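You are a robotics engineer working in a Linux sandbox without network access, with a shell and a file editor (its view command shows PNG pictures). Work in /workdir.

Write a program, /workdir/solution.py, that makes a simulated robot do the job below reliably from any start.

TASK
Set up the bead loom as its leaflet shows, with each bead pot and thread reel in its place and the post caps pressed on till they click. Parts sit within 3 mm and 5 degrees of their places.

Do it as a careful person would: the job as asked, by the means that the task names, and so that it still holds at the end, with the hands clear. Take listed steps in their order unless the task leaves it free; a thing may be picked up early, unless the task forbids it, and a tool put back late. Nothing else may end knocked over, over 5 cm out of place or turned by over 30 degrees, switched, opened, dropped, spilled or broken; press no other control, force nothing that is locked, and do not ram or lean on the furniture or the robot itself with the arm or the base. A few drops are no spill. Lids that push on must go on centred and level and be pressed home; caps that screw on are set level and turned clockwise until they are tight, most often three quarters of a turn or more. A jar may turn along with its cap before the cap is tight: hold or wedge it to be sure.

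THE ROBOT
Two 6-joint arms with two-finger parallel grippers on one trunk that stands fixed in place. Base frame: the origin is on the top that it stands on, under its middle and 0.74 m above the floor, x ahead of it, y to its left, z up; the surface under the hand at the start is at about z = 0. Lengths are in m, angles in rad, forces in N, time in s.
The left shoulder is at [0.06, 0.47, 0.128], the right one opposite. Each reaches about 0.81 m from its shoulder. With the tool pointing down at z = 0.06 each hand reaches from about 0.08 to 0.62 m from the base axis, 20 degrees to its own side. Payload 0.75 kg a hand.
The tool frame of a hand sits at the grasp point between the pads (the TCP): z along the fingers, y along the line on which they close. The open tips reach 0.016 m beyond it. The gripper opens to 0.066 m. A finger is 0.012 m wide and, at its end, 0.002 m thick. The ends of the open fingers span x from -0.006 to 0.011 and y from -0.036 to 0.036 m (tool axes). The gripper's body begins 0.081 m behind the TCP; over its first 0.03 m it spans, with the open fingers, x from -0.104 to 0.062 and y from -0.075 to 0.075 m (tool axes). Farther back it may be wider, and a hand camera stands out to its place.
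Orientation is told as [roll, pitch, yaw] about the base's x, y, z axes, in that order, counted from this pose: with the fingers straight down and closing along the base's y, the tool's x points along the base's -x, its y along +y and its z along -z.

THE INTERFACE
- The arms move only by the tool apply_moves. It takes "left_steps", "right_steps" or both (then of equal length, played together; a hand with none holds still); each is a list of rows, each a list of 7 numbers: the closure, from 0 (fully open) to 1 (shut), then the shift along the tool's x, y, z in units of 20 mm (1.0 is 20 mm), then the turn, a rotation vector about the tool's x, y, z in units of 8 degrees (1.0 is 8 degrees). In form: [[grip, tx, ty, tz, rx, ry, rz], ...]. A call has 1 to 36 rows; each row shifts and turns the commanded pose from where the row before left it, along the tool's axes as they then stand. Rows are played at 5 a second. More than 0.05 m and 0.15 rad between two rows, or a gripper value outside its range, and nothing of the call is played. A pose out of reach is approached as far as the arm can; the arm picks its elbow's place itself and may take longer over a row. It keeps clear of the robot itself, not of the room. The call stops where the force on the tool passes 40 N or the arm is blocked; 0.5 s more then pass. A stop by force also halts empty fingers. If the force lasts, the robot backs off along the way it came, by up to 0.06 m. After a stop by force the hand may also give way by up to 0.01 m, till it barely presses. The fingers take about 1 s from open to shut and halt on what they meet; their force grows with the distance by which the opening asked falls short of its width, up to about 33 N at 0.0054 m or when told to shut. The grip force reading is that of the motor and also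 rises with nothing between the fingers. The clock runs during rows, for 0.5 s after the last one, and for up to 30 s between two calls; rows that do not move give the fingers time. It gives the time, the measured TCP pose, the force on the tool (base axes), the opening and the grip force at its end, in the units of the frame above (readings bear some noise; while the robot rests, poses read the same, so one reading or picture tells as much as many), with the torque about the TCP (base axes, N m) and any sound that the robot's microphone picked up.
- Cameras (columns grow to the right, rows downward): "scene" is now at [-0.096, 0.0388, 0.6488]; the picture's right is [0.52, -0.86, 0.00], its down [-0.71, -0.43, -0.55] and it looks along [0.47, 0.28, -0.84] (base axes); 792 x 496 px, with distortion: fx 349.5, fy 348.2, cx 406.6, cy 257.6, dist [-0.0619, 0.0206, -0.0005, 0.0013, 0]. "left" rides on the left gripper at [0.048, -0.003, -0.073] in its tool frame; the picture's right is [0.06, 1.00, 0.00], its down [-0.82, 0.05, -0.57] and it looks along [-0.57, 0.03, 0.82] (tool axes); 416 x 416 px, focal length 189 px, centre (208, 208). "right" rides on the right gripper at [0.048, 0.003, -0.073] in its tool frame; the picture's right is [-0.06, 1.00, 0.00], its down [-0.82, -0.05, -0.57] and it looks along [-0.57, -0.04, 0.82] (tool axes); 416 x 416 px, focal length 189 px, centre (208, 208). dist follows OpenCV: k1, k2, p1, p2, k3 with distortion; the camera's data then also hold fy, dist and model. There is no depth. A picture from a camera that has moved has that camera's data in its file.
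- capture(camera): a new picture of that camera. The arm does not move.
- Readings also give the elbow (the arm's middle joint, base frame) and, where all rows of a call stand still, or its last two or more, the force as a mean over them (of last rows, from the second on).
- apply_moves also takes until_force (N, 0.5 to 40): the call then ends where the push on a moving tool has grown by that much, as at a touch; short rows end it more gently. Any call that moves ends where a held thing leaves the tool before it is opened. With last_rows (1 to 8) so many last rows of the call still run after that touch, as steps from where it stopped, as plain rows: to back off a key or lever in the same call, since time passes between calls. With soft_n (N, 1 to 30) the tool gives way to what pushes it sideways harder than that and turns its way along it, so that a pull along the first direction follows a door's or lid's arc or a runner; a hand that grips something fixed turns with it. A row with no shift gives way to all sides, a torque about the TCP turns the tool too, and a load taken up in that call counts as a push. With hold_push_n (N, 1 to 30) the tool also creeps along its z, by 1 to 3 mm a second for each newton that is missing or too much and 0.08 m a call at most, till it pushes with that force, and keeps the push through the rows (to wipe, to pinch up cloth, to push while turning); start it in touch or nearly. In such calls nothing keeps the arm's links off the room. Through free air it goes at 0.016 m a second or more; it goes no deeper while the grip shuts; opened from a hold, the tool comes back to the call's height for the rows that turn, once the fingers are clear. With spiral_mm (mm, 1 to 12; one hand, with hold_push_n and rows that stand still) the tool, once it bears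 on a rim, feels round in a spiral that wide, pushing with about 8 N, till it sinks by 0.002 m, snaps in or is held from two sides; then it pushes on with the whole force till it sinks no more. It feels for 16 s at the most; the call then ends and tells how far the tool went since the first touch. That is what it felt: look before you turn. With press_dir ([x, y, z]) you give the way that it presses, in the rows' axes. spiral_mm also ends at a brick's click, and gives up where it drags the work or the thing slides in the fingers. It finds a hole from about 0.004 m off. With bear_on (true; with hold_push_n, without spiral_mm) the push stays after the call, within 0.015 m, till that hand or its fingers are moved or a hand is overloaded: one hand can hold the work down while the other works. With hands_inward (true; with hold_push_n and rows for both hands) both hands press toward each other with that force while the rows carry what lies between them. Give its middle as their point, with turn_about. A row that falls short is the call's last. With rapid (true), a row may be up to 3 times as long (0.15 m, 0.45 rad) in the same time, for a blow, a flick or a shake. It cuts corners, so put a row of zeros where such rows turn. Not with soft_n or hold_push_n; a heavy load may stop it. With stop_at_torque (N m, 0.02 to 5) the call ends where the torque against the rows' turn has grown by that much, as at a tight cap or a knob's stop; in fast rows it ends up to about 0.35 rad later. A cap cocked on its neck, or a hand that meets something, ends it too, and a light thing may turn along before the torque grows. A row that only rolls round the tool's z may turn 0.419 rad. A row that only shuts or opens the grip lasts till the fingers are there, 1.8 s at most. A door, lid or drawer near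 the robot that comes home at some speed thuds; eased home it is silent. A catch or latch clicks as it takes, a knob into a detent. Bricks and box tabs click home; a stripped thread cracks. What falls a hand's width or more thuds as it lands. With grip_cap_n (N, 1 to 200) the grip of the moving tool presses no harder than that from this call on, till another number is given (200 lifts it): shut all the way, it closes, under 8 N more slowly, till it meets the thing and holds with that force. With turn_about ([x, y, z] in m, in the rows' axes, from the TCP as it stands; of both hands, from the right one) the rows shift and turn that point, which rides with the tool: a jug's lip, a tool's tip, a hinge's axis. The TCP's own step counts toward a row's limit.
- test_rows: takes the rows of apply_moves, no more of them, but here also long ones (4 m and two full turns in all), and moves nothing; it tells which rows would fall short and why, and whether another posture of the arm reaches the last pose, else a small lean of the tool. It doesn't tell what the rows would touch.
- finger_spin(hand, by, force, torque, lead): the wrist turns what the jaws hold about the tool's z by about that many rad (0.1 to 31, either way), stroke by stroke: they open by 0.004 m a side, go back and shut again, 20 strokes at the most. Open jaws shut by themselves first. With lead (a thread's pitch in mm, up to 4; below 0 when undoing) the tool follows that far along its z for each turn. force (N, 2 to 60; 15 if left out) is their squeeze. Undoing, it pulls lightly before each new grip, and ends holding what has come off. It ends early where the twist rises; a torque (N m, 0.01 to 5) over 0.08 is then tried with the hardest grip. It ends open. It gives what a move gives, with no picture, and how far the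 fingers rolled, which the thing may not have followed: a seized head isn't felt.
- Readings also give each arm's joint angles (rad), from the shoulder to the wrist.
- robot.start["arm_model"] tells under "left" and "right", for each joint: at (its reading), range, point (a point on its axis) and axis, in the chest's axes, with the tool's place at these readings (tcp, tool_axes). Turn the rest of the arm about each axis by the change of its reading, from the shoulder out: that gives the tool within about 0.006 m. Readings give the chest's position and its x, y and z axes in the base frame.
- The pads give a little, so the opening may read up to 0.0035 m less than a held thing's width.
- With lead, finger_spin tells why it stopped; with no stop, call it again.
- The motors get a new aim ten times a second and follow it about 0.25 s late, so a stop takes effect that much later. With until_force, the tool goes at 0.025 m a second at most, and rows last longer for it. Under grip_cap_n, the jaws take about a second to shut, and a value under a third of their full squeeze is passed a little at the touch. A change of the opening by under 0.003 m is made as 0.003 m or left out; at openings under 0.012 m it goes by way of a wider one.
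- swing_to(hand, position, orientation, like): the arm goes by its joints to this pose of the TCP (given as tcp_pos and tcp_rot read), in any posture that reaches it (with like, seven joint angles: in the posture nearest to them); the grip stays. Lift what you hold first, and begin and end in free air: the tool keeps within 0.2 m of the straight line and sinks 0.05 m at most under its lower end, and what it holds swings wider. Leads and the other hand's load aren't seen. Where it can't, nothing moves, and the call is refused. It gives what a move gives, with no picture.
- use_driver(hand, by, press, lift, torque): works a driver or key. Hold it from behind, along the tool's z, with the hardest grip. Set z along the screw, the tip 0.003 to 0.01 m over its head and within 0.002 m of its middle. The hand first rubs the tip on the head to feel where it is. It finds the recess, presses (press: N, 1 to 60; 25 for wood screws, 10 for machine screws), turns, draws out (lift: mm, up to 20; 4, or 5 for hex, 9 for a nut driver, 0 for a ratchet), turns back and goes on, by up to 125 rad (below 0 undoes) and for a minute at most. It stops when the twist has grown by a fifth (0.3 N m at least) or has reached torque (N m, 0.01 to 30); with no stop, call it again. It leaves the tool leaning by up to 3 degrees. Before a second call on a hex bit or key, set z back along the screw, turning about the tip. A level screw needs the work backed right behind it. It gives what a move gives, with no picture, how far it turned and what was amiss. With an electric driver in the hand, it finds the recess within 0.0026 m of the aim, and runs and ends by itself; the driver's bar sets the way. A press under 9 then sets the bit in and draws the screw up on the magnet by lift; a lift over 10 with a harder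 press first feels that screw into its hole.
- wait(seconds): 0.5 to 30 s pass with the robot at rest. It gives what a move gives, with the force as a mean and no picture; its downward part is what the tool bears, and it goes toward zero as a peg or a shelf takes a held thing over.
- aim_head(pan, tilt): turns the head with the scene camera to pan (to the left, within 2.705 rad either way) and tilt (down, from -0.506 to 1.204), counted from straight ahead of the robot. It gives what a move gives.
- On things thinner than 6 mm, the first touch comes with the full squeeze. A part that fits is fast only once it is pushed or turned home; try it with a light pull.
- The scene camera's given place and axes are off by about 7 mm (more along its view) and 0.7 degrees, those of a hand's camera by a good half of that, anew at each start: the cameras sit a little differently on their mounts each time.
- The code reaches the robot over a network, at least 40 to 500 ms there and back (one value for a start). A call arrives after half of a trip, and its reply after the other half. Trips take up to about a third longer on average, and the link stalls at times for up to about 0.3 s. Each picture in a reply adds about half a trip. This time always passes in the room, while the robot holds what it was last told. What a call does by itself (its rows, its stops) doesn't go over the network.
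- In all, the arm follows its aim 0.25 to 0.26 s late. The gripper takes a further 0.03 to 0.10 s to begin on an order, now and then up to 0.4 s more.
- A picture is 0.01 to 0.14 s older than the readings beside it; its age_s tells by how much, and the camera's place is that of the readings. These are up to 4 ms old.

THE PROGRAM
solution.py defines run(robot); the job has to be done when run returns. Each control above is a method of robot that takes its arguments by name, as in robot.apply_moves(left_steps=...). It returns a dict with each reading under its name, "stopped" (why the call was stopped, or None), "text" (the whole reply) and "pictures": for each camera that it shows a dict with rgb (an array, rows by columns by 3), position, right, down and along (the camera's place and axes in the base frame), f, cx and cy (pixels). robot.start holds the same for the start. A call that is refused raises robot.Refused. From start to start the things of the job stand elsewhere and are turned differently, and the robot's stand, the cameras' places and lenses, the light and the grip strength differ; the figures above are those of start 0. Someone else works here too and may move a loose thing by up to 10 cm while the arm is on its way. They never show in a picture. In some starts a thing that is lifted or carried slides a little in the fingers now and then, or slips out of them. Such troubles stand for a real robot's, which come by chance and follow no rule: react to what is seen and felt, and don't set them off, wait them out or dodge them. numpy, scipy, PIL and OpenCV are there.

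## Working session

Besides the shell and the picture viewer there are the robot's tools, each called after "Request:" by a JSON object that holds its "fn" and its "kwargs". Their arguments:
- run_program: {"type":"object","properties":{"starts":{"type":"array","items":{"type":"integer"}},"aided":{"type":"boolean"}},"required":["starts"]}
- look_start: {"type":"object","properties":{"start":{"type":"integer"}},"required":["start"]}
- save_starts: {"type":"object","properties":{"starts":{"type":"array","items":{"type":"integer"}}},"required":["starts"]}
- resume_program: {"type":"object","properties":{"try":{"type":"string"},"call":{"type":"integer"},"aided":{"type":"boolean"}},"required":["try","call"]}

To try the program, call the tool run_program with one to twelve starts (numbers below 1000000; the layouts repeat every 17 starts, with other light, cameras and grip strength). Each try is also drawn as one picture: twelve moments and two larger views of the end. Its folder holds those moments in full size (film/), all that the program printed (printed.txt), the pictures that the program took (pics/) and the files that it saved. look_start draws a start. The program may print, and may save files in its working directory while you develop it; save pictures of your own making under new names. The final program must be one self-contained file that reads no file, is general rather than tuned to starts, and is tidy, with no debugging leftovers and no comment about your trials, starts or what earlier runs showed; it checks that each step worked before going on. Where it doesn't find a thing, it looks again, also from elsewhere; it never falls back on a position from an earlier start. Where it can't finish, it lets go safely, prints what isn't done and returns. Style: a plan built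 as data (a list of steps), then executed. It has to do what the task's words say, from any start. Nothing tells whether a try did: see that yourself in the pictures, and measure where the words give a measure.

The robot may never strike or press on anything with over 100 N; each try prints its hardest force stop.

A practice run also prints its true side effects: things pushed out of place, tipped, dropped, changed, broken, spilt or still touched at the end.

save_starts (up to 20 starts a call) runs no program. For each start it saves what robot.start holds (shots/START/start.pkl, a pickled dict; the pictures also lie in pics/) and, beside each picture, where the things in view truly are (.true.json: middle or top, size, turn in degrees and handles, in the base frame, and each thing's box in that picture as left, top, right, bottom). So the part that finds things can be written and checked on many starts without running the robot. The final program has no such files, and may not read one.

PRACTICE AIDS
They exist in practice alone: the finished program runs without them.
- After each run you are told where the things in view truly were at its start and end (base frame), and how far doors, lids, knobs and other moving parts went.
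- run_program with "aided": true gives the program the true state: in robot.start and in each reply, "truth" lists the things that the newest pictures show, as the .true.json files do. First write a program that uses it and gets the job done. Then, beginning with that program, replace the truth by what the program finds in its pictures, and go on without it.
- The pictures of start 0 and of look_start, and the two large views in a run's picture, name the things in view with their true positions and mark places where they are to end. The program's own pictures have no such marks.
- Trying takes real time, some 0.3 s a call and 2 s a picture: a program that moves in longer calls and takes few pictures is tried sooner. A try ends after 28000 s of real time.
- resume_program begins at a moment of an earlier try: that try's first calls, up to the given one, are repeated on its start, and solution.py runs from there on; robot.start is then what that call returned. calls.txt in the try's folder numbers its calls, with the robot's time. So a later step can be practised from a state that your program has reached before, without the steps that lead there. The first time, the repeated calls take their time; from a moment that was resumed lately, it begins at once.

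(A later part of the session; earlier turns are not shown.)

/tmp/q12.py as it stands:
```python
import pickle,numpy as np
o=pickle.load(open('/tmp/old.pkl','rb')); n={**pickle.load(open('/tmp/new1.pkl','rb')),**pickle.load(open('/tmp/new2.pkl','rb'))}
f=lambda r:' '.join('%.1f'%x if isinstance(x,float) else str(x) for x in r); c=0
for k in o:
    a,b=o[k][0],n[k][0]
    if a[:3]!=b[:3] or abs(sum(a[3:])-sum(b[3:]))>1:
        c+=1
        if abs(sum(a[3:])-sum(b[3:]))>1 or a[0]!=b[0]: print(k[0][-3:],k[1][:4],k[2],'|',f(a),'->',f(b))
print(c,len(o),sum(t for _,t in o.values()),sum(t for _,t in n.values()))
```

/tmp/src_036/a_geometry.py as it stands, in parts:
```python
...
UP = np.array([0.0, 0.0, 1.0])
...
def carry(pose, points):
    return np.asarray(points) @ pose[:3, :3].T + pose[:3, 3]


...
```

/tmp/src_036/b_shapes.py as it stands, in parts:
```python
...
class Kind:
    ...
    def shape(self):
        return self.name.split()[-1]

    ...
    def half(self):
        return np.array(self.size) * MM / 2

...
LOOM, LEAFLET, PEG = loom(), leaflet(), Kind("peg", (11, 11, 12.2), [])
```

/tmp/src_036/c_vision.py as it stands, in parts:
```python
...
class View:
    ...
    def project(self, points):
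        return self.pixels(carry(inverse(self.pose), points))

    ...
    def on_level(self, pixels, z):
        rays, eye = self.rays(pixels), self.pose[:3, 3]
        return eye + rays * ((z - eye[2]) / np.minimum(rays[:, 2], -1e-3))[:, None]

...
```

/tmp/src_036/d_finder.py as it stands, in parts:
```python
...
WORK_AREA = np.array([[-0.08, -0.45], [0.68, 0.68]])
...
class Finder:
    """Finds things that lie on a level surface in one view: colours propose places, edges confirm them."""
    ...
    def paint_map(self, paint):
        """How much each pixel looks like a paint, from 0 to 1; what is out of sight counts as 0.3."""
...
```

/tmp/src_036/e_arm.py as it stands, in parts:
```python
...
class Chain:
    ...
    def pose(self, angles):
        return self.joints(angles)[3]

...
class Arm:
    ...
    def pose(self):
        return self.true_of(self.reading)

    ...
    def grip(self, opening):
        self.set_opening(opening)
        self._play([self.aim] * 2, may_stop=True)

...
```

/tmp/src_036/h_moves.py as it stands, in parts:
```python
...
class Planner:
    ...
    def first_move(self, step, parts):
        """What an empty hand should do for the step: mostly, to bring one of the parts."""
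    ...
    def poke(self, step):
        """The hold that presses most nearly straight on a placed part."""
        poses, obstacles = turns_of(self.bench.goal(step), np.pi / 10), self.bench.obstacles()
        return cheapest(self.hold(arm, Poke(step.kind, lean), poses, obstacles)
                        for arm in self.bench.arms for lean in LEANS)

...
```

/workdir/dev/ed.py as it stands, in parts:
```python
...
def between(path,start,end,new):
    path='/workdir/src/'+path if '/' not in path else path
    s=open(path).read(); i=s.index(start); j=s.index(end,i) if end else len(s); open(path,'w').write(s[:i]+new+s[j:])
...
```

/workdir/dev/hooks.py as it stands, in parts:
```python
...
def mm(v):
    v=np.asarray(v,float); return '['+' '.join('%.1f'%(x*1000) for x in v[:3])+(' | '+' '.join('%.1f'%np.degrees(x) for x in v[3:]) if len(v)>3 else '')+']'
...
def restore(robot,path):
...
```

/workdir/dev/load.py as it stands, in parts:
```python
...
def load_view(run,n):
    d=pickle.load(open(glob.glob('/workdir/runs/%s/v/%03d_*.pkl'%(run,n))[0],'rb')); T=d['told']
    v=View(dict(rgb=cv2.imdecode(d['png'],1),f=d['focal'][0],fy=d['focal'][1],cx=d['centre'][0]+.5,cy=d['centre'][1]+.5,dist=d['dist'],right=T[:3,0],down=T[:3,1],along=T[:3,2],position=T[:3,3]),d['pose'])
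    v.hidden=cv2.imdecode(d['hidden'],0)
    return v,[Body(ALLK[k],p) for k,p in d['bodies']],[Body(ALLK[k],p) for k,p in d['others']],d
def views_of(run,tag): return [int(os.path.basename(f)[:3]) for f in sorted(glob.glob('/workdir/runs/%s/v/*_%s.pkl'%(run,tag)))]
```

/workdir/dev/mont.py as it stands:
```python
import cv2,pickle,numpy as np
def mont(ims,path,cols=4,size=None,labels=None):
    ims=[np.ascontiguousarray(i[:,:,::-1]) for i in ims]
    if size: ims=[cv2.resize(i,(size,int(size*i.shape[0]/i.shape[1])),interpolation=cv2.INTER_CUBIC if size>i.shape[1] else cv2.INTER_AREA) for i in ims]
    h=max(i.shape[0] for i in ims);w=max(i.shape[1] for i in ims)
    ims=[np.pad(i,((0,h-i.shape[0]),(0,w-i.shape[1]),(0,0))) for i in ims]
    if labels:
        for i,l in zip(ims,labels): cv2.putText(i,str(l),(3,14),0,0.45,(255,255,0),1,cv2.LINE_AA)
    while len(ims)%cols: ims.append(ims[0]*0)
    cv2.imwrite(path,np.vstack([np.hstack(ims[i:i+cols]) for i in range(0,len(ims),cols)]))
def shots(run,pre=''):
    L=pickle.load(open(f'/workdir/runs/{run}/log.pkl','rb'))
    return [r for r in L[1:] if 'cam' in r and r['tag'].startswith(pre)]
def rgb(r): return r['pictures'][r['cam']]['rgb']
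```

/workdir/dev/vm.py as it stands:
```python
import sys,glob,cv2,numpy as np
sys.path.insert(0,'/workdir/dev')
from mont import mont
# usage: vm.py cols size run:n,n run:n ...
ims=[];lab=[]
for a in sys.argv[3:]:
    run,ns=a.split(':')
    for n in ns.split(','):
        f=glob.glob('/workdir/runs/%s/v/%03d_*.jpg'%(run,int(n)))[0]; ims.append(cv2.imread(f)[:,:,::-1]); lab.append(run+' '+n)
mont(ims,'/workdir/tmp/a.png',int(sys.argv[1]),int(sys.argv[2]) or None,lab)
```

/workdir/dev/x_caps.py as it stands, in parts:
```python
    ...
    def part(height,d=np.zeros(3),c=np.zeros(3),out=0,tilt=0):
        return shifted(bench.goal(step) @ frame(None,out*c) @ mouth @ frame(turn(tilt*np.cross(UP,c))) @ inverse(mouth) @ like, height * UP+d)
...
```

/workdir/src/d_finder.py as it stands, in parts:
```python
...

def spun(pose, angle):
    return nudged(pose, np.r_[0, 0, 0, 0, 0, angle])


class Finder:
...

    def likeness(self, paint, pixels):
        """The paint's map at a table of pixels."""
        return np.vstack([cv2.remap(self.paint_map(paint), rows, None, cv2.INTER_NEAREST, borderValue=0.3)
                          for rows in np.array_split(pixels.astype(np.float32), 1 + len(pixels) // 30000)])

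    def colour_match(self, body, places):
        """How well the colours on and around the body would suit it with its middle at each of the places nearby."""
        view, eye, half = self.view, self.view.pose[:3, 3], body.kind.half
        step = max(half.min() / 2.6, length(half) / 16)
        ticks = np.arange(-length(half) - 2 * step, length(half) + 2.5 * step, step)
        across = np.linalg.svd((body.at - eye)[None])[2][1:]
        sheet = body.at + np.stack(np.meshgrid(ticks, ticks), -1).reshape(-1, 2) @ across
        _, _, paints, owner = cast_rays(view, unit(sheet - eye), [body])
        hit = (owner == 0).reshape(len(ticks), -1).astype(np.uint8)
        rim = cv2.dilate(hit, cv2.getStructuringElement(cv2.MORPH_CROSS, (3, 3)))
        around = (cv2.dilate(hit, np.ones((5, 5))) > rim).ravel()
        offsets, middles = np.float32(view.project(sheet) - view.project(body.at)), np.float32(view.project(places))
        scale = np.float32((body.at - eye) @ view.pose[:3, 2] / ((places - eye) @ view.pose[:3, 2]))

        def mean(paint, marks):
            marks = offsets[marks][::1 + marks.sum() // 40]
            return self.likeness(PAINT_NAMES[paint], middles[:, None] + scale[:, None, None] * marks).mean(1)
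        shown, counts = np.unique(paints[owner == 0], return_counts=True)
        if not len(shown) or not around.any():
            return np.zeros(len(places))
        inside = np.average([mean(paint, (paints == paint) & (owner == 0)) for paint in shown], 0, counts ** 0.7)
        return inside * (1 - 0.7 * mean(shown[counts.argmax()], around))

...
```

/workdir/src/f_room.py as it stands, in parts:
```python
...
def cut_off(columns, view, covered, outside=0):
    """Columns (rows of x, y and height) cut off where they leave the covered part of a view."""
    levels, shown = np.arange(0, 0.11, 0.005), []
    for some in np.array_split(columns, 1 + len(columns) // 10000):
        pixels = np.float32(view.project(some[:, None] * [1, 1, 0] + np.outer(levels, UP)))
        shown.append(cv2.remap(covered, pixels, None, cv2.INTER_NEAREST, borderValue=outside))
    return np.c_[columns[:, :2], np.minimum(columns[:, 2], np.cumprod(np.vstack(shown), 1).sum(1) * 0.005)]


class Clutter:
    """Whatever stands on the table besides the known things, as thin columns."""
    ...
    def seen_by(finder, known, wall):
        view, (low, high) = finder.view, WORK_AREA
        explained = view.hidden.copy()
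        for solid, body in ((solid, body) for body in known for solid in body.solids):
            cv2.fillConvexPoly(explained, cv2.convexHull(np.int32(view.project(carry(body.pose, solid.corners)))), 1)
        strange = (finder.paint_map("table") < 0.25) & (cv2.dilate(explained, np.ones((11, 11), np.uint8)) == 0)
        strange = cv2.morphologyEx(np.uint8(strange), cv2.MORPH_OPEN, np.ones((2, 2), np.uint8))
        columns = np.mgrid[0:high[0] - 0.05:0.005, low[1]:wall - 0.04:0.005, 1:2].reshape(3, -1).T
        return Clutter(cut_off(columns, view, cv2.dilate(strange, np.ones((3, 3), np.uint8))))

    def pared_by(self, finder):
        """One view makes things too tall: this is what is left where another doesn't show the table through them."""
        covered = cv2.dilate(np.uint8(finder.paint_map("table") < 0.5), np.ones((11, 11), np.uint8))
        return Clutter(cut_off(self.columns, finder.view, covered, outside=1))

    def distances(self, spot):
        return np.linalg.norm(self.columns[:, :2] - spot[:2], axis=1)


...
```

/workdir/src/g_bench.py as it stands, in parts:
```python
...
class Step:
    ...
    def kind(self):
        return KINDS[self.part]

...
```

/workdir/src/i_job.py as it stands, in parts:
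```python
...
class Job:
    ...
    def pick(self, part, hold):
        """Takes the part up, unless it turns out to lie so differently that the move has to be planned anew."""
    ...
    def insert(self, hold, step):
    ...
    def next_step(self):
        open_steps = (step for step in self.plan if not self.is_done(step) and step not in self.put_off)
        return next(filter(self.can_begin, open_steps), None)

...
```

Request:
{"fn": "run_program", "kwargs": {"starts": [135,118,108,109,83], "aided": true}}

```text
start 135: the program crashed; ended at 120 s after 47 calls; force stops 0; side effects: loom cap3 is still touched; picture: runs/037_start135/film.png
truly, at the start (base frame, m): loom base middle [0.272, 0.103, 0.024], turned -87.0 degrees; slotted post middle [0.148, 0.198, 0.032], turned 98.0 degrees; slotted post middle [0.096, 0.306, 0.032], turned -8.0 degrees; slotted post middle [0.424, 0.18, 0.032], turned 123.0 degrees; slotted post middle [0.385, 0.397, 0.032], turned -83.0 degrees; warp roller middle [0.376, 0.225, 0.012], turned 0.0 degrees; warp comb middle [0.339, 0.347, 0.03], turned -87.0 degrees; warp roller middle [0.385, 0.035, 0.012], turned 0.0 degrees; warp comb middle [0.219, 0.381, 0.03], turned -71.0 degrees; red bead pot middle [0.434, 0.065, 0.014], turned 173.0 degrees; white bead pot middle [0.266, -0.148, 0.014], turned -108.0 degrees; blue bead pot middle [0.153, -0.076, 0.014], turned 58.0 degrees; black thread reel middle [0.323, -0.167, 0.019], turned -171.0 degrees; yellow thread reel middle [0.408, -0.125, 0.019], turned 5.0 degrees; post cap middle [0.545, -0.109, 0.008], turned -127.0 degrees; post cap middle [0.083, -0.103, 0.008], turned 86.0 degrees
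truly, at the end (base frame, m): loom base middle [0.272, 0.103, 0.024], turned -87.0 degrees; slotted post middle [0.148, 0.198, 0.032], turned 98.0 degrees; slotted post middle [0.096, 0.306, 0.032], turned -8.0 degrees; slotted post middle [0.424, 0.18, 0.032], turned 123.0 degrees; slotted post middle [0.385, 0.397, 0.032], turned -83.0 degrees; warp roller middle [0.376, 0.225, 0.012], turned 0.0 degrees; warp comb middle [0.339, 0.347, 0.03], turned -87.0 degrees; warp roller middle [0.385, 0.035, 0.012], turned 0.0 degrees; warp comb middle [0.219, 0.381, 0.03], turned -71.0 degrees; red bead pot middle [0.434, 0.065, 0.014], turned 173.0 degrees; white bead pot middle [0.266, -0.148, 0.014], turned -108.0 degrees; blue bead pot middle [0.153, -0.076, 0.014], turned 58.0 degrees; black thread reel middle [0.323, -0.167, 0.019], turned -171.0 degrees; yellow thread reel middle [0.408, -0.125, 0.019], turned 5.0 degrees; post cap middle [0.545, -0.109, 0.008], turned -127.0 degrees; post cap middle [0.083, -0.103, 0.008], turned 86.0 degrees
cap [154.0 -239.1 8.0] 61.3 -> 0.4 square True
Traceback (most recent call last):
  File "solution.py", line 2667, in run
    m=P.next_move(step,job.active); log_move(step,m,b.load); job.stand_on_table(m)
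                                                             ~~~~~~~~~~~~~~~~~~^^^
  File "solution.py", line 2335, in stand_on_table
    bench.loose.append(Body(load.kind, shifted(move.stop, (load.body(arm.pose).at - move.stop[:3, 3]) * [1, 1, 0])))
                                                                                    ~~~~~~~~~^^^^^^^
TypeError: 'NoneType' object is not subscriptable

start 118: the program crashed; ended at 97 s after 47 calls; force stops 0; side effects: loom cap3 is still touched; loom cap3 does not stay where it was left; picture: runs/037_start118/film.png
truly, at the start (base frame, m): loom base middle [0.272, 0.103, 0.024], turned -87.0 degrees; slotted post middle [0.148, 0.198, 0.032], turned 98.0 degrees; slotted post middle [0.096, 0.306, 0.032], turned -8.0 degrees; slotted post middle [0.424, 0.18, 0.032], turned 123.0 degrees; slotted post middle [0.385, 0.397, 0.032], turned -83.0 degrees; warp roller middle [0.376, 0.225, 0.012], turned 0.0 degrees; warp comb middle [0.339, 0.347, 0.03], turned -87.0 degrees; warp roller middle [0.385, 0.035, 0.012], turned 0.0 degrees; warp comb middle [0.219, 0.381, 0.03], turned -71.0 degrees; red bead pot middle [0.434, 0.065, 0.014], turned 173.0 degrees; white bead pot middle [0.266, -0.148, 0.014], turned -108.0 degrees; blue bead pot middle [0.153, -0.076, 0.014], turned 58.0 degrees; black thread reel middle [0.323, -0.167, 0.019], turned -171.0 degrees; yellow thread reel middle [0.408, -0.125, 0.019], turned 5.0 degrees; post cap middle [0.545, -0.109, 0.008], turned -127.0 degrees; post cap middle [0.083, -0.103, 0.008], turned 86.0 degrees
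truly, at the end (base frame, m): loom base middle [0.272, 0.103, 0.024], turned -87.0 degrees; slotted post middle [0.148, 0.198, 0.032], turned 98.0 degrees; slotted post middle [0.096, 0.306, 0.032], turned -8.0 degrees; slotted post middle [0.424, 0.18, 0.032], turned 123.0 degrees; slotted post middle [0.385, 0.397, 0.032], turned -83.0 degrees; warp roller middle [0.376, 0.225, 0.012], turned 0.0 degrees; warp comb middle [0.339, 0.347, 0.03], turned -87.0 degrees; warp roller middle [0.385, 0.035, 0.012], turned 0.0 degrees; warp comb middle [0.219, 0.381, 0.03], turned -71.0 degrees; red bead pot middle [0.434, 0.065, 0.014], turned 173.0 degrees; white bead pot middle [0.266, -0.148, 0.014], turned -108.0 degrees; blue bead pot middle [0.153, -0.076, 0.014], turned 58.0 degrees; black thread reel middle [0.323, -0.167, 0.019], turned -171.0 degrees; yellow thread reel middle [0.408, -0.125, 0.019], turned 5.0 degrees; post cap middle [0.545, -0.109, 0.008], turned -127.0 degrees; post cap middle [0.083, -0.103, 0.008], turned 86.0 degrees
cap [157.0 -239.8 8.0] 130.1 -> 0.5 square True
Traceback (most recent call last):
  File "solution.py", line 2667, in run
    m=P.next_move(step,job.active); log_move(step,m,b.load); job.stand_on_table(m)
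                                                             ~~~~~~~~~~~~~~~~~~^^^
  File "solution.py", line 2335, in stand_on_table
    bench.loose.append(Body(load.kind, shifted(move.stop, (load.body(arm.pose).at - move.stop[:3, 3]) * [1, 1, 0])))
                                                                                    ~~~~~~~~~^^^^^^^
TypeError: 'NoneType' object is not subscriptable

start 108: the program ran to its end; ended at 56 s after 22 calls; force stops 0; side effects: none; picture: runs/037_start108/film.png
truly, at the start (base frame, m): loom base middle [0.174, 0.065, 0.024], turned 97.0 degrees; slotted post middle [0.258, 0.273, 0.032], turned -8.0 degrees; slotted post middle [0.32, 0.352, 0.032], turned 24.0 degrees; slotted post middle [0.314, 0.469, 0.032], turned -128.0 degrees; slotted post middle [0.253, 0.329, 0.032], turned 161.0 degrees; warp roller middle [0.422, 0.482, 0.012], turned 118.0 degrees; warp comb middle [0.42, 0.314, 0.03], turned -89.0 degrees; warp roller middle [0.345, 0.009, 0.012], turned 14.0 degrees; warp comb middle [0.301, 0.178, 0.03], turned 178.0 degrees; red bead pot middle [0.199, -0.209, 0.014], turned -179.0 degrees; white bead pot middle [0.378, -0.107, 0.014], turned 162.0 degrees; blue bead pot middle [0.058, -0.185, 0.014], turned 51.0 degrees; black thread reel middle [0.3, -0.166, 0.019], turned 162.0 degrees; yellow thread reel middle [0.391, 0.132, 0.019], turned 61.0 degrees; post cap middle [0.428, 0.059, 0.008], turned 76.0 degrees; post cap middle [0.46, -0.177, 0.008], turned -170.0 degrees
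truly, at the end (base frame, m): loom base middle [0.174, 0.065, 0.024], turned 97.0 degrees; slotted post middle [0.258, 0.273, 0.032], turned -8.0 degrees; slotted post middle [0.32, 0.352, 0.032], turned 24.0 degrees; slotted post middle [0.314, 0.469, 0.032], turned -128.0 degrees; slotted post middle [0.253, 0.329, 0.032], turned 161.0 degrees; warp roller middle [0.422, 0.482, 0.012], turned 118.0 degrees; warp comb middle [0.42, 0.314, 0.03], turned -89.0 degrees; warp roller middle [0.345, 0.009, 0.012], turned 14.0 degrees; warp comb middle [0.301, 0.178, 0.03], turned 178.0 degrees; red bead pot middle [0.199, -0.209, 0.014], turned -179.0 degrees; white bead pot middle [0.378, -0.107, 0.014], turned 162.0 degrees; blue bead pot middle [0.058, -0.185, 0.014], turned 51.0 degrees; black thread reel middle [0.3, -0.166, 0.019], turned 162.0 degrees; yellow thread reel middle [0.391, 0.132, 0.019], turned 61.0 degrees; post cap middle [0.428, 0.059, 0.008], turned 76.0 degrees; post cap middle [0.46, -0.177, 0.008], turned -170.0 degrees

start 109: the program ran to its end; ended at 57 s after 22 calls; force stops 0; side effects: none; picture: runs/037_start109/film.png
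truly, at the start (base frame, m): loom base middle [0.27, 0.08, 0.024], turned -90.0 degrees; slotted post middle [0.445, 0.376, 0.032], turned 87.0 degrees; slotted post middle [0.401, 0.112, 0.032], turned 95.0 degrees; slotted post middle [0.191, 0.343, 0.032], turned -63.0 degrees; slotted post middle [0.508, 0.396, 0.032], turned -126.0 degrees; warp roller middle [0.089, 0.138, 0.012], turned -10.0 degrees; warp comb middle [0.435, 0.291, 0.03], turned -35.0 degrees; warp roller middle [0.402, -0.064, 0.012], turned 8.0 degrees; warp comb middle [0.347, 0.375, 0.03], turned -26.0 degrees; red bead pot middle [0.076, -0.116, 0.014], turned -109.0 degrees; white bead pot middle [0.419, 0.053, 0.014], turned 8.0 degrees; blue bead pot middle [0.489, -0.24, 0.014], turned -36.0 degrees; black thread reel middle [0.163, -0.08, 0.019], turned -52.0 degrees; yellow thread reel middle [0.452, 0.18, 0.019], turned -159.0 degrees; post cap middle [0.466, -0.121, 0.008], turned -93.0 degrees; post cap middle [0.462, -0.052, 0.008], turned 26.0 degrees
truly, at the end (base frame, m): loom base middle [0.27, 0.08, 0.024], turned -90.0 degrees; slotted post middle [0.445, 0.376, 0.032], turned 87.0 degrees; slotted post middle [0.401, 0.112, 0.032], turned 95.0 degrees; slotted post middle [0.191, 0.343, 0.032], turned -63.0 degrees; slotted post middle [0.508, 0.396, 0.032], turned -126.0 degrees; warp roller middle [0.089, 0.138, 0.012], turned -10.0 degrees; warp comb middle [0.435, 0.291, 0.03], turned -35.0 degrees; warp roller middle [0.402, -0.064, 0.012], turned 8.0 degrees; warp comb middle [0.347, 0.375, 0.03], turned -26.0 degrees; red bead pot middle [0.076, -0.116, 0.014], turned -109.0 degrees; white bead pot middle [0.419, 0.053, 0.014], turned 8.0 degrees;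 blue bead pot middle [0.489, -0.24, 0.014], turned -36.0 degrees; black thread reel middle [0.163, -0.08, 0.019], turned -52.0 degrees; yellow thread reel middle [0.452, 0.18, 0.019], turned -159.0 degrees; post cap middle [0.466, -0.121, 0.008], turned -93.0 degrees; post cap middle [0.462, -0.052, 0.008], turned 26.0 degrees

start 83: the program ran to its end; ended at 50 s after 22 calls; force stops 0; side effects: none; picture: runs/037_start83/film.png
truly, at the start (base frame, m): loom base middle [0.27, 0.13, 0.024], turned -90.0 degrees; slotted post middle [0.47, 0.376, 0.032], turned -115.0 degrees; slotted post middle [0.07, 0.318, 0.032], turned 47.0 degrees; slotted post middle [0.134, 0.185, 0.032], turned 67.0 degrees; slotted post middle [0.127, 0.302, 0.032], turned 50.0 degrees; warp roller middle [0.448, 0.176, 0.012], turned -7.0 degrees; warp comb middle [0.368, 0.459, 0.03], turned 117.0 degrees; warp roller middle [0.367, -0.02, 0.012], turned 2.0 degrees; warp comb middle [0.248, 0.527, 0.03], turned -35.0 degrees; red bead pot middle [0.361, -0.157, 0.014], turned -81.0 degrees; white bead pot middle [0.471, -0.199, 0.014], turned -155.0 degrees; blue bead pot middle [0.43, -0.117, 0.014], turned 162.0 degrees; black thread reel middle [0.132, 0.008, 0.019], turned 56.0 degrees; yellow thread reel middle [0.425, 0.296, 0.019], turned 95.0 degrees; post cap middle [0.462, -0.033, 0.008], turned -97.0 degrees; post cap middle [0.239, -0.213, 0.008], turned -36.0 degrees
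truly, at the end (base frame, m): loom base middle [0.27, 0.13, 0.024], turned -90.0 degrees; slotted post middle [0.47, 0.376, 0.032], turned -115.0 degrees; slotted post middle [0.07, 0.318, 0.032], turned 47.0 degrees; slotted post middle [0.134, 0.185, 0.032], turned 67.0 degrees; slotted post middle [0.127, 0.302, 0.032], turned 50.0 degrees; warp roller middle [0.448, 0.176, 0.012], turned -7.0 degrees; warp comb middle [0.368, 0.459, 0.03], turned 117.0 degrees; warp roller middle [0.367, -0.02, 0.012], turned 2.0 degrees; warp comb middle [0.248, 0.527, 0.03], turned -35.0 degrees; red bead pot middle [0.361, -0.157, 0.014], turned -81.0 degrees; white bead pot middle [0.471, -0.199, 0.014], turned -155.0 degrees; blue bead pot middle [0.43, -0.117, 0.014], turned 162.0 degrees; black thread reel middle [0.132, 0.008, 0.019], turned 56.0 degrees; yellow thread reel middle [0.425, 0.296, 0.019], turned 95.0 degrees; post cap middle [0.462, -0.033, 0.008], turned -97.0 degrees; post cap middle [0.239, -0.213, 0.008], turned -36.0 degrees
```

```bash
cd /workdir; grep -A18 "MAP" runs/037_start118/log.txt | grep -vE "creep|spot|survey|err" | cut -c1-100 | head -44; ls runs/037_start118/v | tr '\n' ' '; python3 dev/vm.py 4 400 037_start118:$(ls runs/037_start118/v | grep survey.jpg | tail -4 | cut -c1-3 | sed 's/^0*//' | paste -sd,)
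```

```text
  51 c22 MAP
 255   .   .   .   .   .   .  70  75  70  55  40  20 110 110
 240   .   .   .   .   .   . 100  90  80  70  50  25   . 110
 225   .   .   .   .   .   . 110 110  95  80  55  25   .   .
 210   .   .   .   .   .   . 110 110 105  80  55   .   .   .
 195   .   .   .   .   .   . 110 110 110   .   .   .   .   .
 150   .   .   .   .   .   C   .   .   .   .   .   .   .   .
  68 c30 MAP
 255   .   .   .   .   .   .  45  60  65  55  40  20  30  50
 240   .   .   .   .   .   .  45  60  70  70  50  25   .  55
 225   .   .   .   .   .   .  40  55  70  75  55  25   .   .
 210   .   .   .   .   .   .  35  55  70  75  55   .   .   .
 195   .   .   .   .   .   .   .  35  55   .   .   .   .   .
 150   .   .   .   .   .   C   .   .   .   .   .   .   .   .
  68 c30 == cap at 145, 46 mm   RELAY to [165.0 50.0 8.0] right from [157.0 -239.8 8.0] width 30 pla
  82 c39 gripped width 29.0 off [-0.0 0.5 -1.2 | 0.2 -0.0 -0.0]
  84 c40 -- put final cost 0.4
  89 c42 held first 0.94 best 0.94 change [-0.4 -0.0 -0.1 | 0.0 -0.0 -0.0]
001_survey.jpg 001_survey.pkl 002_survey.jpg 002_survey.pkl 003_survey.jpg 003_survey.pkl 004_survey.jpg 004_survey.pkl 005_survey.jpg 005_survey.pkl 006_survey.jpg 006_survey.pkl 007_spot.jpg 007_spot.pkl 008_spot.jpg 008_spot.pkl 009_held.jpg 009_held.pkl 
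```

View /workdir/tmp/a.png

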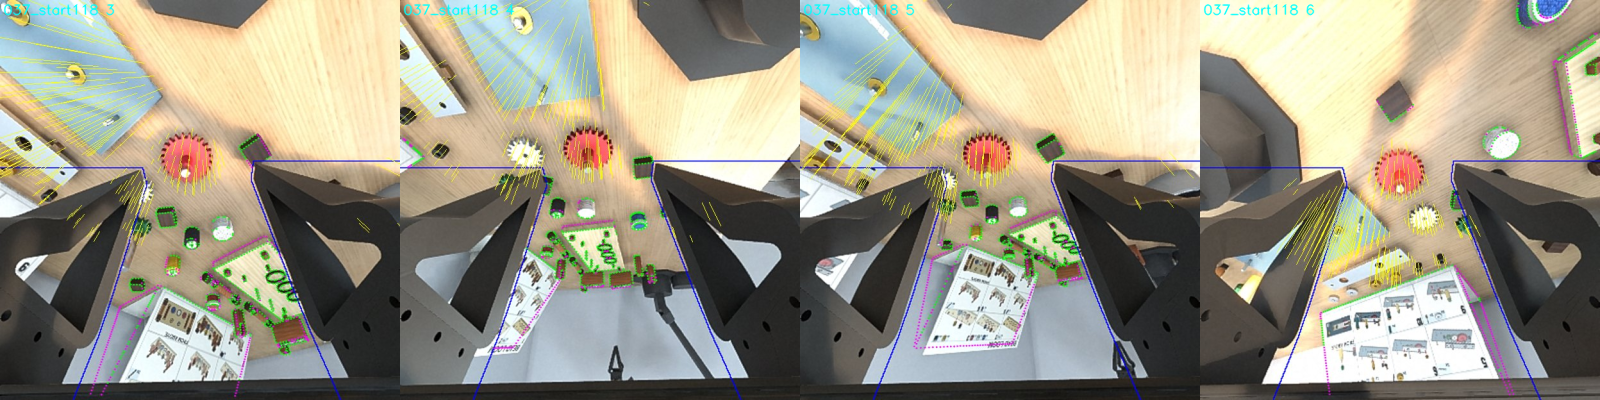

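```bash
cd /workdir; cat > /tmp/q13.py <<'EOF'
import sys; sys.path.insert(0,'/workdir/dev')
exec(open('/workdir/dev/load.py').read())
def show(cl,c):
    D={(round(k.pose[0,3]/.015),round(k.pose[1,3]/.015)):k.half[2]*2000 for k in cl.blocks}; cx,cy=round(c[0]/.015),round(c[1]/.015)
    return ['%4d '%(x*15)+' '.join('%3d'%D[x,y] if (x,y) in D else '  .' for y in range(cy+3,cy-4,-1)) for x in range(cx+3,cx-4,-1)]
for run in ('037_start118','037_start135'):
    ns=views_of(run,'survey'); v,bo,o,d=load_view(run,ns[-5]); cl=Clutter.seen_by(Finder(v,bo[:1]),bo,0.65); a=show(cl,(0.39,-0.24))
    for n in ns[-4:]:
        v,bo,o,d=load_view(run,n); cl=cl.pared_by(Finder(v,[t for t in bo if t.kind is not LEAFLET]))
    print(run); print('\n'.join(x+'   |'+y for x,y in zip(a,show(cl,(0.39,-0.24)))))
# hand views right next to the green shaft
for run,head,hands in (('033_start118',107,(102,103,104,105)),):
    v,bo,o,d=load_view(run,head); cl=Clutter.seen_by(Finder(v,bo[:1]),bo,0.65); a=show(cl,(0.39,-0.24))
    for n in hands:
        v,bo,o,d=load_view(run,n); cl=cl.pared_by(Finder(v,o))
    print(run); print('\n'.join(x+'   |'+y for x,y in zip(a,show(cl,(0.39,-0.24)))))
EOF
python3 /tmp/q13.py
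```

```text
037_start118
 435   .   .   .   .   .   .   .   | 435   .   .   .   .   .   .   .
 420   .   .  20  25  15   .   .   | 420   .   .  20  25  15   .   .
 405   .   .  40  40  30   .   .   | 405   .   .  40  40  30   .   .
 390   .   .  55  50  40   .   .   | 390   .   .  50  50  40   .   .
 375   .   .   .   .   .   .   .   | 375   .   .   .   .   .   .   .
 360   .   .   .   .   .  30  35   | 360   .   .   .   .   .  30  35
 345   .   .   .   .   .  50  55   | 345   .   .   .   .   .  50  55
037_start135
 435   .   .   .   .   .   .   .   | 435   .   .   .   .   .   .   .
 420   .   .  20  20  15   .   .   | 420   .   .  20  20  15   .   .
 405   .   .  40  40  30   .   .   | 405   .   .  40  40  30   .   .
 390   .   .  60  55  40   .   .   | 390   .   .  55  55  40   .   .
 375   .   .   .  50  40   .   .   | 375   .   .   .  50  40   .   .
 360   .   .   .   .   .   .  30   | 360   .   .   .   .   .   .  30
 345   .   .   .   .   .  50  50   | 345   .   .   .   .   .  40  50
033_start118
 435   .   .   .   .   .   .   .   | 435   .   .   .   .   .   .   .
 420   .   .  15  20   .   .   .   | 420   .   .  15  20   .   .   .
 405   .   .  35  40  30   .   .   | 405   .   .  35  40  30   .   .
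 390   .   .  55  50  40   .   .   | 390   .   .  55  50  40   .   .
 375   .   .  60  60  40   .   .   | 375   .   .  60  60  40   .   .
 360   .   .   .   .   .   .  25   | 360   .   .   .   .   .   .  25
 345   .   .   .   .   .  45  50   | 345   .   .   .   .   .  45  50
```

```bash
cd /workdir; cat > /tmp/q14.py <<'EOF'
import sys; sys.path.insert(0,'/workdir/dev')
exec(open('/workdir/dev/load.py').read())
ims=[]
for run,n,z in (('033_start118',107,6),('033_start118',102,2),('033_start118',104,2),('036_start135',157,6)):
    v,bo,o,d=load_view(run,n); c=v.project(np.array([0.39,-0.24,0.04])); r=int(200/z); im=v.rgb.copy()
    x0,y0=int(max(c[0]-r,0)),int(max(c[1]-r,0)); im=cv2.resize(im[y0:y0+2*r,x0:x0+2*r],None,fx=z,fy=z,interpolation=cv2.INTER_CUBIC)
    for h in np.arange(0,0.121,0.02):
        p=(v.project(np.array([0.39,-0.24,h]))-[x0,y0]+.5)*z; cv2.circle(im,tuple(np.int32(p).tolist()),2,(255,0,255),-1)
    can=np.zeros((400,400,3),np.uint8); can[:im.shape[0],:im.shape[1]]=im[:400,:400]; ims.append(can)
cv2.imwrite('/workdir/tmp/a.png',np.hstack(ims)[:,:,::-1])
EOF
python3 /tmp/q14.py
```

```text
(no output)
```

View /workdir/tmp/a.png

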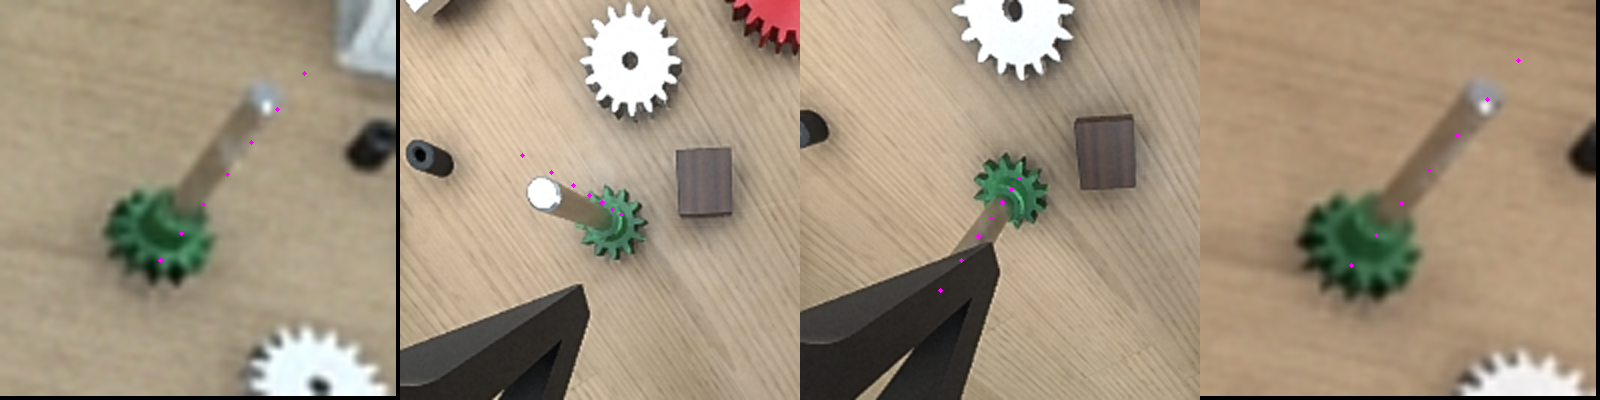

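```bash
cd /workdir; cat > /tmp/q15.py <<'EOF'
import sys; sys.path.insert(0,'/workdir/dev')
exec(open('/workdir/dev/load.py').read())
def rough(f,t): return np.uint8(cv2.morphologyEx(f.tones[...,0],cv2.MORPH_GRADIENT,np.ones((3,3),np.uint8))>t)
def seen(finder,known,wall,t):
    view,(low,high)=finder.view,WORK_AREA
    explained = view.hidden.copy()
    for solid, body in ((solid, body) for body in known for solid in body.solids):
        cv2.fillConvexPoly(explained, cv2.convexHull(np.int32(view.project(carry(body.pose, solid.corners)))), 1)
    free=cv2.dilate(explained, np.ones((11, 11), np.uint8)) == 0
    strange = cv2.morphologyEx(np.uint8((finder.paint_map("table") < 0.25)&free), cv2.MORPH_OPEN, np.ones((2, 2), np.uint8))
    columns = np.mgrid[0:high[0] - 0.05:0.005, low[1]:wall - 0.04:0.005, 1:2].reshape(3, -1).T
    k=np.ones((3,3),np.uint8); c=Clutter(cut_off(columns, view, cv2.dilate(strange,k)))
    if t is None: return c
    return Clutter(cut_off(c.columns+UP,view,cv2.dilate(strange|(rough(finder,t)&free),k)))
for run in sorted(glob.glob('/workdir/runs/029_*')+glob.glob('/workdir/runs/030_*')+glob.glob('/workdir/runs/033_*')):
    run=os.path.basename(run); v,bo,o,d=load_view(run,1); f=Finder(v,bo[:1])
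    g=v.rgb.astype(float); green=(g[...,1]>1.25*g[...,0])&(g[...,1]>1.1*g[...,2])&(g[...,1]>30); green=cv2.morphologyEx(np.uint8(green),cv2.MORPH_OPEN,np.ones((5,5),np.uint8))
    px=np.argwhere(green)[:,::-1]; P=v.on_level(px,0.015) if len(px) else np.zeros((0,3)); P=P[(P[:,0]<0.56)&(P[:,1]<0)]
    c=np.median(P,0) if len(P) else None; out=[]
    for t in (None,0.2,0.15,0.12,0.09):
        cl=seen(f,bo,0.6,t); h=cl.columns[cl.distances(c)<0.012,2].max(initial=0) if c is not None else 0
        out.append('%3d/%3d'%(h*1000,sum(k.half[2]>0.04 and k.pose[1,3]>-0.33 for k in cl.blocks)))
    print(run,mm(c) if c is not None else None,*out)
EOF
python3 /tmp/q15.py
```

```text
029_start100 [394.7 -241.7 15.0]  60/ 10 110/ 15 110/ 17 110/ 17 110/ 18
029_start101 [391.8 -243.8 15.0]  55/ 14 110/ 21 110/ 22 110/ 23 110/ 26
029_start102 [398.0 -245.6 15.0]  55/  7 110/ 13 110/ 13 110/ 14 110/ 14
029_start103 [387.5 -240.1 15.0]  55/ 11 110/ 19 110/ 19 110/ 20 110/ 20
029_start104 [377.9 -272.1 15.0]  60/  9 110/ 12 110/ 15 110/ 15 110/ 19
029_start105 [384.3 -194.3 15.0]  60/ 35 110/ 41 110/ 44 110/ 44 110/ 44
029_start106 [373.5 -276.7 15.0]  65/  9 110/ 17 110/ 17 110/ 18 110/ 18
029_start107 [393.3 -273.0 15.0]  60/  8 110/ 15 110/ 16 110/ 16 110/ 17
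030_start108 [376.0 -287.9 15.0] 110/ 10 110/ 14 110/ 15 110/ 16 110/ 17
030_start109 [386.1 -276.6 15.0]  60/  9 110/ 13 110/ 16 110/ 16 110/ 18
030_start110 [380.9 -228.7 15.0]  60/  7 110/ 11 110/ 14 110/ 17 110/ 20
030_start111 [390.3 -232.8 15.0]  85/  9 110/ 13 110/ 16 110/ 17 110/ 19
030_start112 [392.5 -247.5 15.0]  60/  8 110/ 13 110/ 15 110/ 16 110/ 19
030_start113 [371.8 -290.2 15.0]  55/  7 110/ 15 110/ 15 110/ 17 110/ 18
030_start114 [404.6 -230.2 15.0]  60/ 14 110/ 21 110/ 23 110/ 23 110/ 25
030_start115 [396.9 -234.1 15.0]  60/  7 110/ 12 110/ 13 110/ 13 110/ 16
033_start116 [376.7 -221.3 15.0]  60/  9 110/ 14 110/ 16 110/ 18 110/ 21
033_start117 [379.4 -243.1 15.0]  60/  9 110/ 14 110/ 15 110/ 17 110/ 20
033_start118 [393.5 -228.5 15.0]  55/ 11 110/ 16 110/ 18 110/ 23 110/ 26
033_start119 [362.4 -240.8 15.0]  65/ 10  90/ 12 110/ 16 110/ 18 110/ 20
033_start120 [379.8 -243.9 15.0]  60/  9 110/ 15 110/ 16 110/ 17 110/ 18
033_start121 [384.1 -287.6 15.0]  60/  7 110/ 12 110/ 16 110/ 17 110/ 18
033_start122 [385.5 -187.6 15.0]  60/ 15 110/ 23 110/ 24 110/ 24 110/ 25
033_start123 [384.7 -274.2 15.0]  55/  8 110/ 15 110/ 15 110/ 15 110/ 15
```

```bash
cd /workdir; export OMP_NUM_THREADS=1 OPENBLAS_NUM_THREADS=1; cat > /tmp/e5.py <<'EOF'
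import sys; sys.path.insert(0,'/workdir/dev'); from ed import *
sub(D,'''    def likeness(self, paint, pixels):
''','''    def edge_map(self):
        """Where the brightness steps; bare steel mirrors the table and shows by nothing else."""
        return cv2.morphologyEx(self.tones[..., 0], cv2.MORPH_GRADIENT, square(3)) > 0.15

    def likeness(self, paint, pixels):
''')
sub(D,'''def spun(pose, angle):
''','''def square(pixels):
    return np.ones((pixels, pixels), np.uint8)


def spun(pose, angle):
''')
sub(D,'cv2.dilate(hit, np.ones((5, 5)))','cv2.dilate(hit, square(5))')
between(F,'''        strange = (finder.paint_map("table") < 0.25) &''','''    def distances(self''','''        unexplained = cv2.dilate(explained, square(11)) == 0
        strange = cv2.morphologyEx(np.uint8(unexplained & (finder.paint_map("table") < 0.25)), cv2.MORPH_OPEN, square(2))
        columns = np.mgrid[0:high[0] - 0.05:0.005, low[1]:wall - 0.04:0.005, 1:2].reshape(3, -1).T
        footed = Clutter(cut_off(columns, view, cv2.dilate(strange, square(3)))).columns + UP
        return Clutter(cut_off(footed, view, cv2.dilate(strange | unexplained & finder.edge_map(), square(3))))

    def pared_by(self, finder):
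        """One view makes things too tall: this is what is left where another doesn't show the table through them."""
        covered = np.uint8((finder.paint_map("table") < 0.5) | finder.edge_map())
        return Clutter(cut_off(self.columns, finder.view, cv2.dilate(covered, square(11)), outside=1))

''')
sub(F,'''    levels, shown = np.arange(0, 0.11, 0.005), []
    for some in np.array_split(columns, 1 + len(columns) // 10000):
        pixels = np.float32(view.project(some[:, None] * [1, 1, 0] + np.outer(levels, UP)))
        shown.append(cv2.remap(covered, pixels, None, cv2.INTER_NEAREST, borderValue=outside))
    return np.c_[columns[:, :2], np.minimum(columns[:, 2], np.cumprod(np.vstack(shown), 1).sum(1) * 0.005)]
''','''    pixels = view.project(columns[:, None] * [1, 1, 0] + np.outer(np.arange(0, 0.11, 0.005), UP))
    column, row = np.moveaxis(np.clip(np.rint(pixels), -1, view.size).astype(int) + 1, -1, 0)
    heights = np.cumprod(np.pad(covered, 1, constant_values=outside)[row, column], 1).sum(1) * 0.005
    return np.c_[columns[:, :2], np.minimum(columns[:, 2], heights)]
''')
EOF
python3 /tmp/e5.py; python3 /tmp/q13.py; cat > /tmp/q16.py <<'EOF'
import sys; sys.path.insert(0,'/workdir/dev')
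exec(open('/workdir/dev/load.py').read())
out={}
for run in sys.argv[2:]:
    v,bo,o,d=load_view(run,1); cl=Clutter.seen_by(Finder(v,bo[:1]),bo,0.6); cl=Clutter(cl.columns[cl.columns[:,1]<-0.15])
    for cp in sorted(glob.glob('/workdir/runs/%s/cp/*.pkl'%run)):
        d=pickle.load(open(cp,'rb'))
        if d['load']: continue
        class R: start=d['start']; Refused=Exception
        job=restore(R,cp); step=job.next_step(); b=job.bench
        if not step: continue
        b.clutter=Clutter(np.vstack([b.clutter.columns,cl.columns[cl.distances(np.array([0.385,-0.24]))<0.1]]))
        t=time.process_time()
        if step in b.done: hd=job.planner.poke(step); r=('poke',hd.arm.side,round(np.degrees(hd.grip.lean)),hd.cost,0,0)
        else:
            parts=[p for p in b.loose if p.kind is step.kind]
            if not parts: continue
            m=job.planner.first_move(step,parts)
            r=('drag',m.pick.arm.side,0,m.pick.cost,0,0) if isinstance(m,Drag) else (m.part.kind.name,m.pick.arm and m.pick.arm.side,m.pick.grip and round(np.degrees(m.pick.grip.lean)),m.pick.cost,m.put.cost,m.onward)
            if not isinstance(m,Drag) and m.pick.cost>20: print(run,os.path.basename(cp),r,mm(m.part.at))
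        out[run,os.path.basename(cp),str(step)]=(r,time.process_time()-t)
pickle.dump(out,open(sys.argv[1],'wb'))
EOF
R1=$(cd runs; ls -d 029_* | tr '\n' ' '); R2=$(cd runs; ls -d 030_* 033_start116 | tr '\n' ' ')
timeout 560 python3 /tmp/q16.py /tmp/new1.pkl $R1 & timeout 560 python3 /tmp/q16.py /tmp/new2.pkl $R2; wait; python3 /tmp/q12.py
```

```text
037_start118
 435   .   .   .   .   .   .   .   | 435   .   .   .   .   .   .   .
 420   .   .  30  90  90   .   .   | 420   .   .  30  90  90   .   .
 405   .   . 100 110  95   .   .   | 405   .   . 100 110  95   .   .
 390   .   . 110 110  40   .   .   | 390   .   . 110 110  40   .   .
 375   .   .   .   .   .   .   .   | 375   .   .   .   .   .   .   .
 360   .   .   .   .   .  35  40   | 360   .   .   .   .   .  35  40
 345   .   .   .   .   .  60  60   | 345   .   .   .   .   .  55  60
037_start135
 435   .   .   .   .   .   .   .   | 435   .   .   .   .   .   .   .
 420   .   .  20  90  85   .   .   | 420   .   .  20  90  85   .   .
 405   .   .  95 105  95   .   .   | 405   .   .  95 105  95   .   .
 390   .   . 110 110  40   .   .   | 390   .   . 110 110  40   .   .
 375   .   .   .  50  40   .   .   | 375   .   .   .  50  40   .   .
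 360   .   .   .   .   .   .  35   | 360   .   .   .   .   .   .  35
 345   .   .   .   .   .  55  55   | 345   .   .   .   .   .  55  55
033_start118
 435   .   .   .   .   .   .   .   | 435   .   .   .   .   .   .   .
 420   .   .  25  90   .   .   .   | 420   .   .  25  80   .   .   .
 405   .   . 100 105  95   .   .   | 405   .   . 100 105  50   .   .
 390   .   . 110 110  40   .   .   | 390   .   . 110 110  40   .   .
 375   .   . 110 110  40   .   .   | 375   .   . 105  95  40   .   .
 360   .   .   .   .   .   .  40   | 360   .   .   .   .   .   .  40
 345   .   .   .   .   .  60  60   | 345   .   .   .   .   .  60  60
030_start111 0494.pkl ('roller', 'left', 0, np.float64(38.6721713883475), np.float64(1.5009710074025822), np.float64(3.419677440904517)) [369.2 227.5 11.5]
029_start101 0525.pkl ('cap', 'right', 36, np.float64(110.64111275113807), np.float64(7.575643502516837), np.float64(3.3596273187564014)) [151.2 -242.4 8.0]
029_start107 0175.pkl ('comb', 'left', -36, np.float64(47.151293911798945), np.float64(2.647671101725402), np.float64(2.6837401966107897)) [180.0 414.3 30.0]
029_start107 0178.pkl ('comb', 'left', -36, np.float64(50.432326088118145), np.float64(2.647671101725402), np.float64(2.6837401966107897)) [181.7 416.0 30.0]
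100 0089 white pot at 0, -26 mm | white pot right 24 0.7 2.1 0.0 -> white pot right -24 2.1 2.2 0.0
101 0485 cap at 145, -46 mm | cap right 12 7.4 6.1 3.2 -> cap right -24 9.1 6.6 3.2
101 0493 cap at 145, -46 mm | cap right 12 6.9 6.1 3.2 -> cap right -24 8.1 6.6 3.2
101 0525 cap at 145, 46 mm | cap right 36 109.9 7.4 2.9 -> cap right 36 110.6 7.6 3.4
102 0451 cap at 145, -46 mm | cap right 42 2.6 2.1 18.3 -> cap right 42 3.9 2.1 18.3
103 0493 cap at 145, 46 mm | cap right 12 0.3 1.7 0.0 -> cap right -24 2.1 2.2 0.0
106 0416 cap at -145, 46 mm | cap right -12 0.4 0.4 4.1 -> cap right -24 1.1 0.7 4.1
107 0427 cap at -145, 46 mm | cap right 24 1.6 1.4 4.2 -> cap right -12 2.5 2.6 4.3
110 0515 cap at 145, 46 mm | cap right 24 2.0 2.2 0.0 -> cap right -36 9.1 7.3 3.3
111 0244 comb at 102, 0 mm | comb right -42 1.8 2.1 4.2 -> comb right 0 0.0 0.4 18.1
114 0022 red pot at -56, -26 mm | red pot right 36 2.1 3.3 0.0 -> red pot right -12 1.4 1.5 5.8
115 0421 cap at 145, -46 mm | cap right 0 0.0 1.0 0.0 -> cap right 24 0.7 2.5 0.0
27 414 439.4555665600005 285.44908854399995
```

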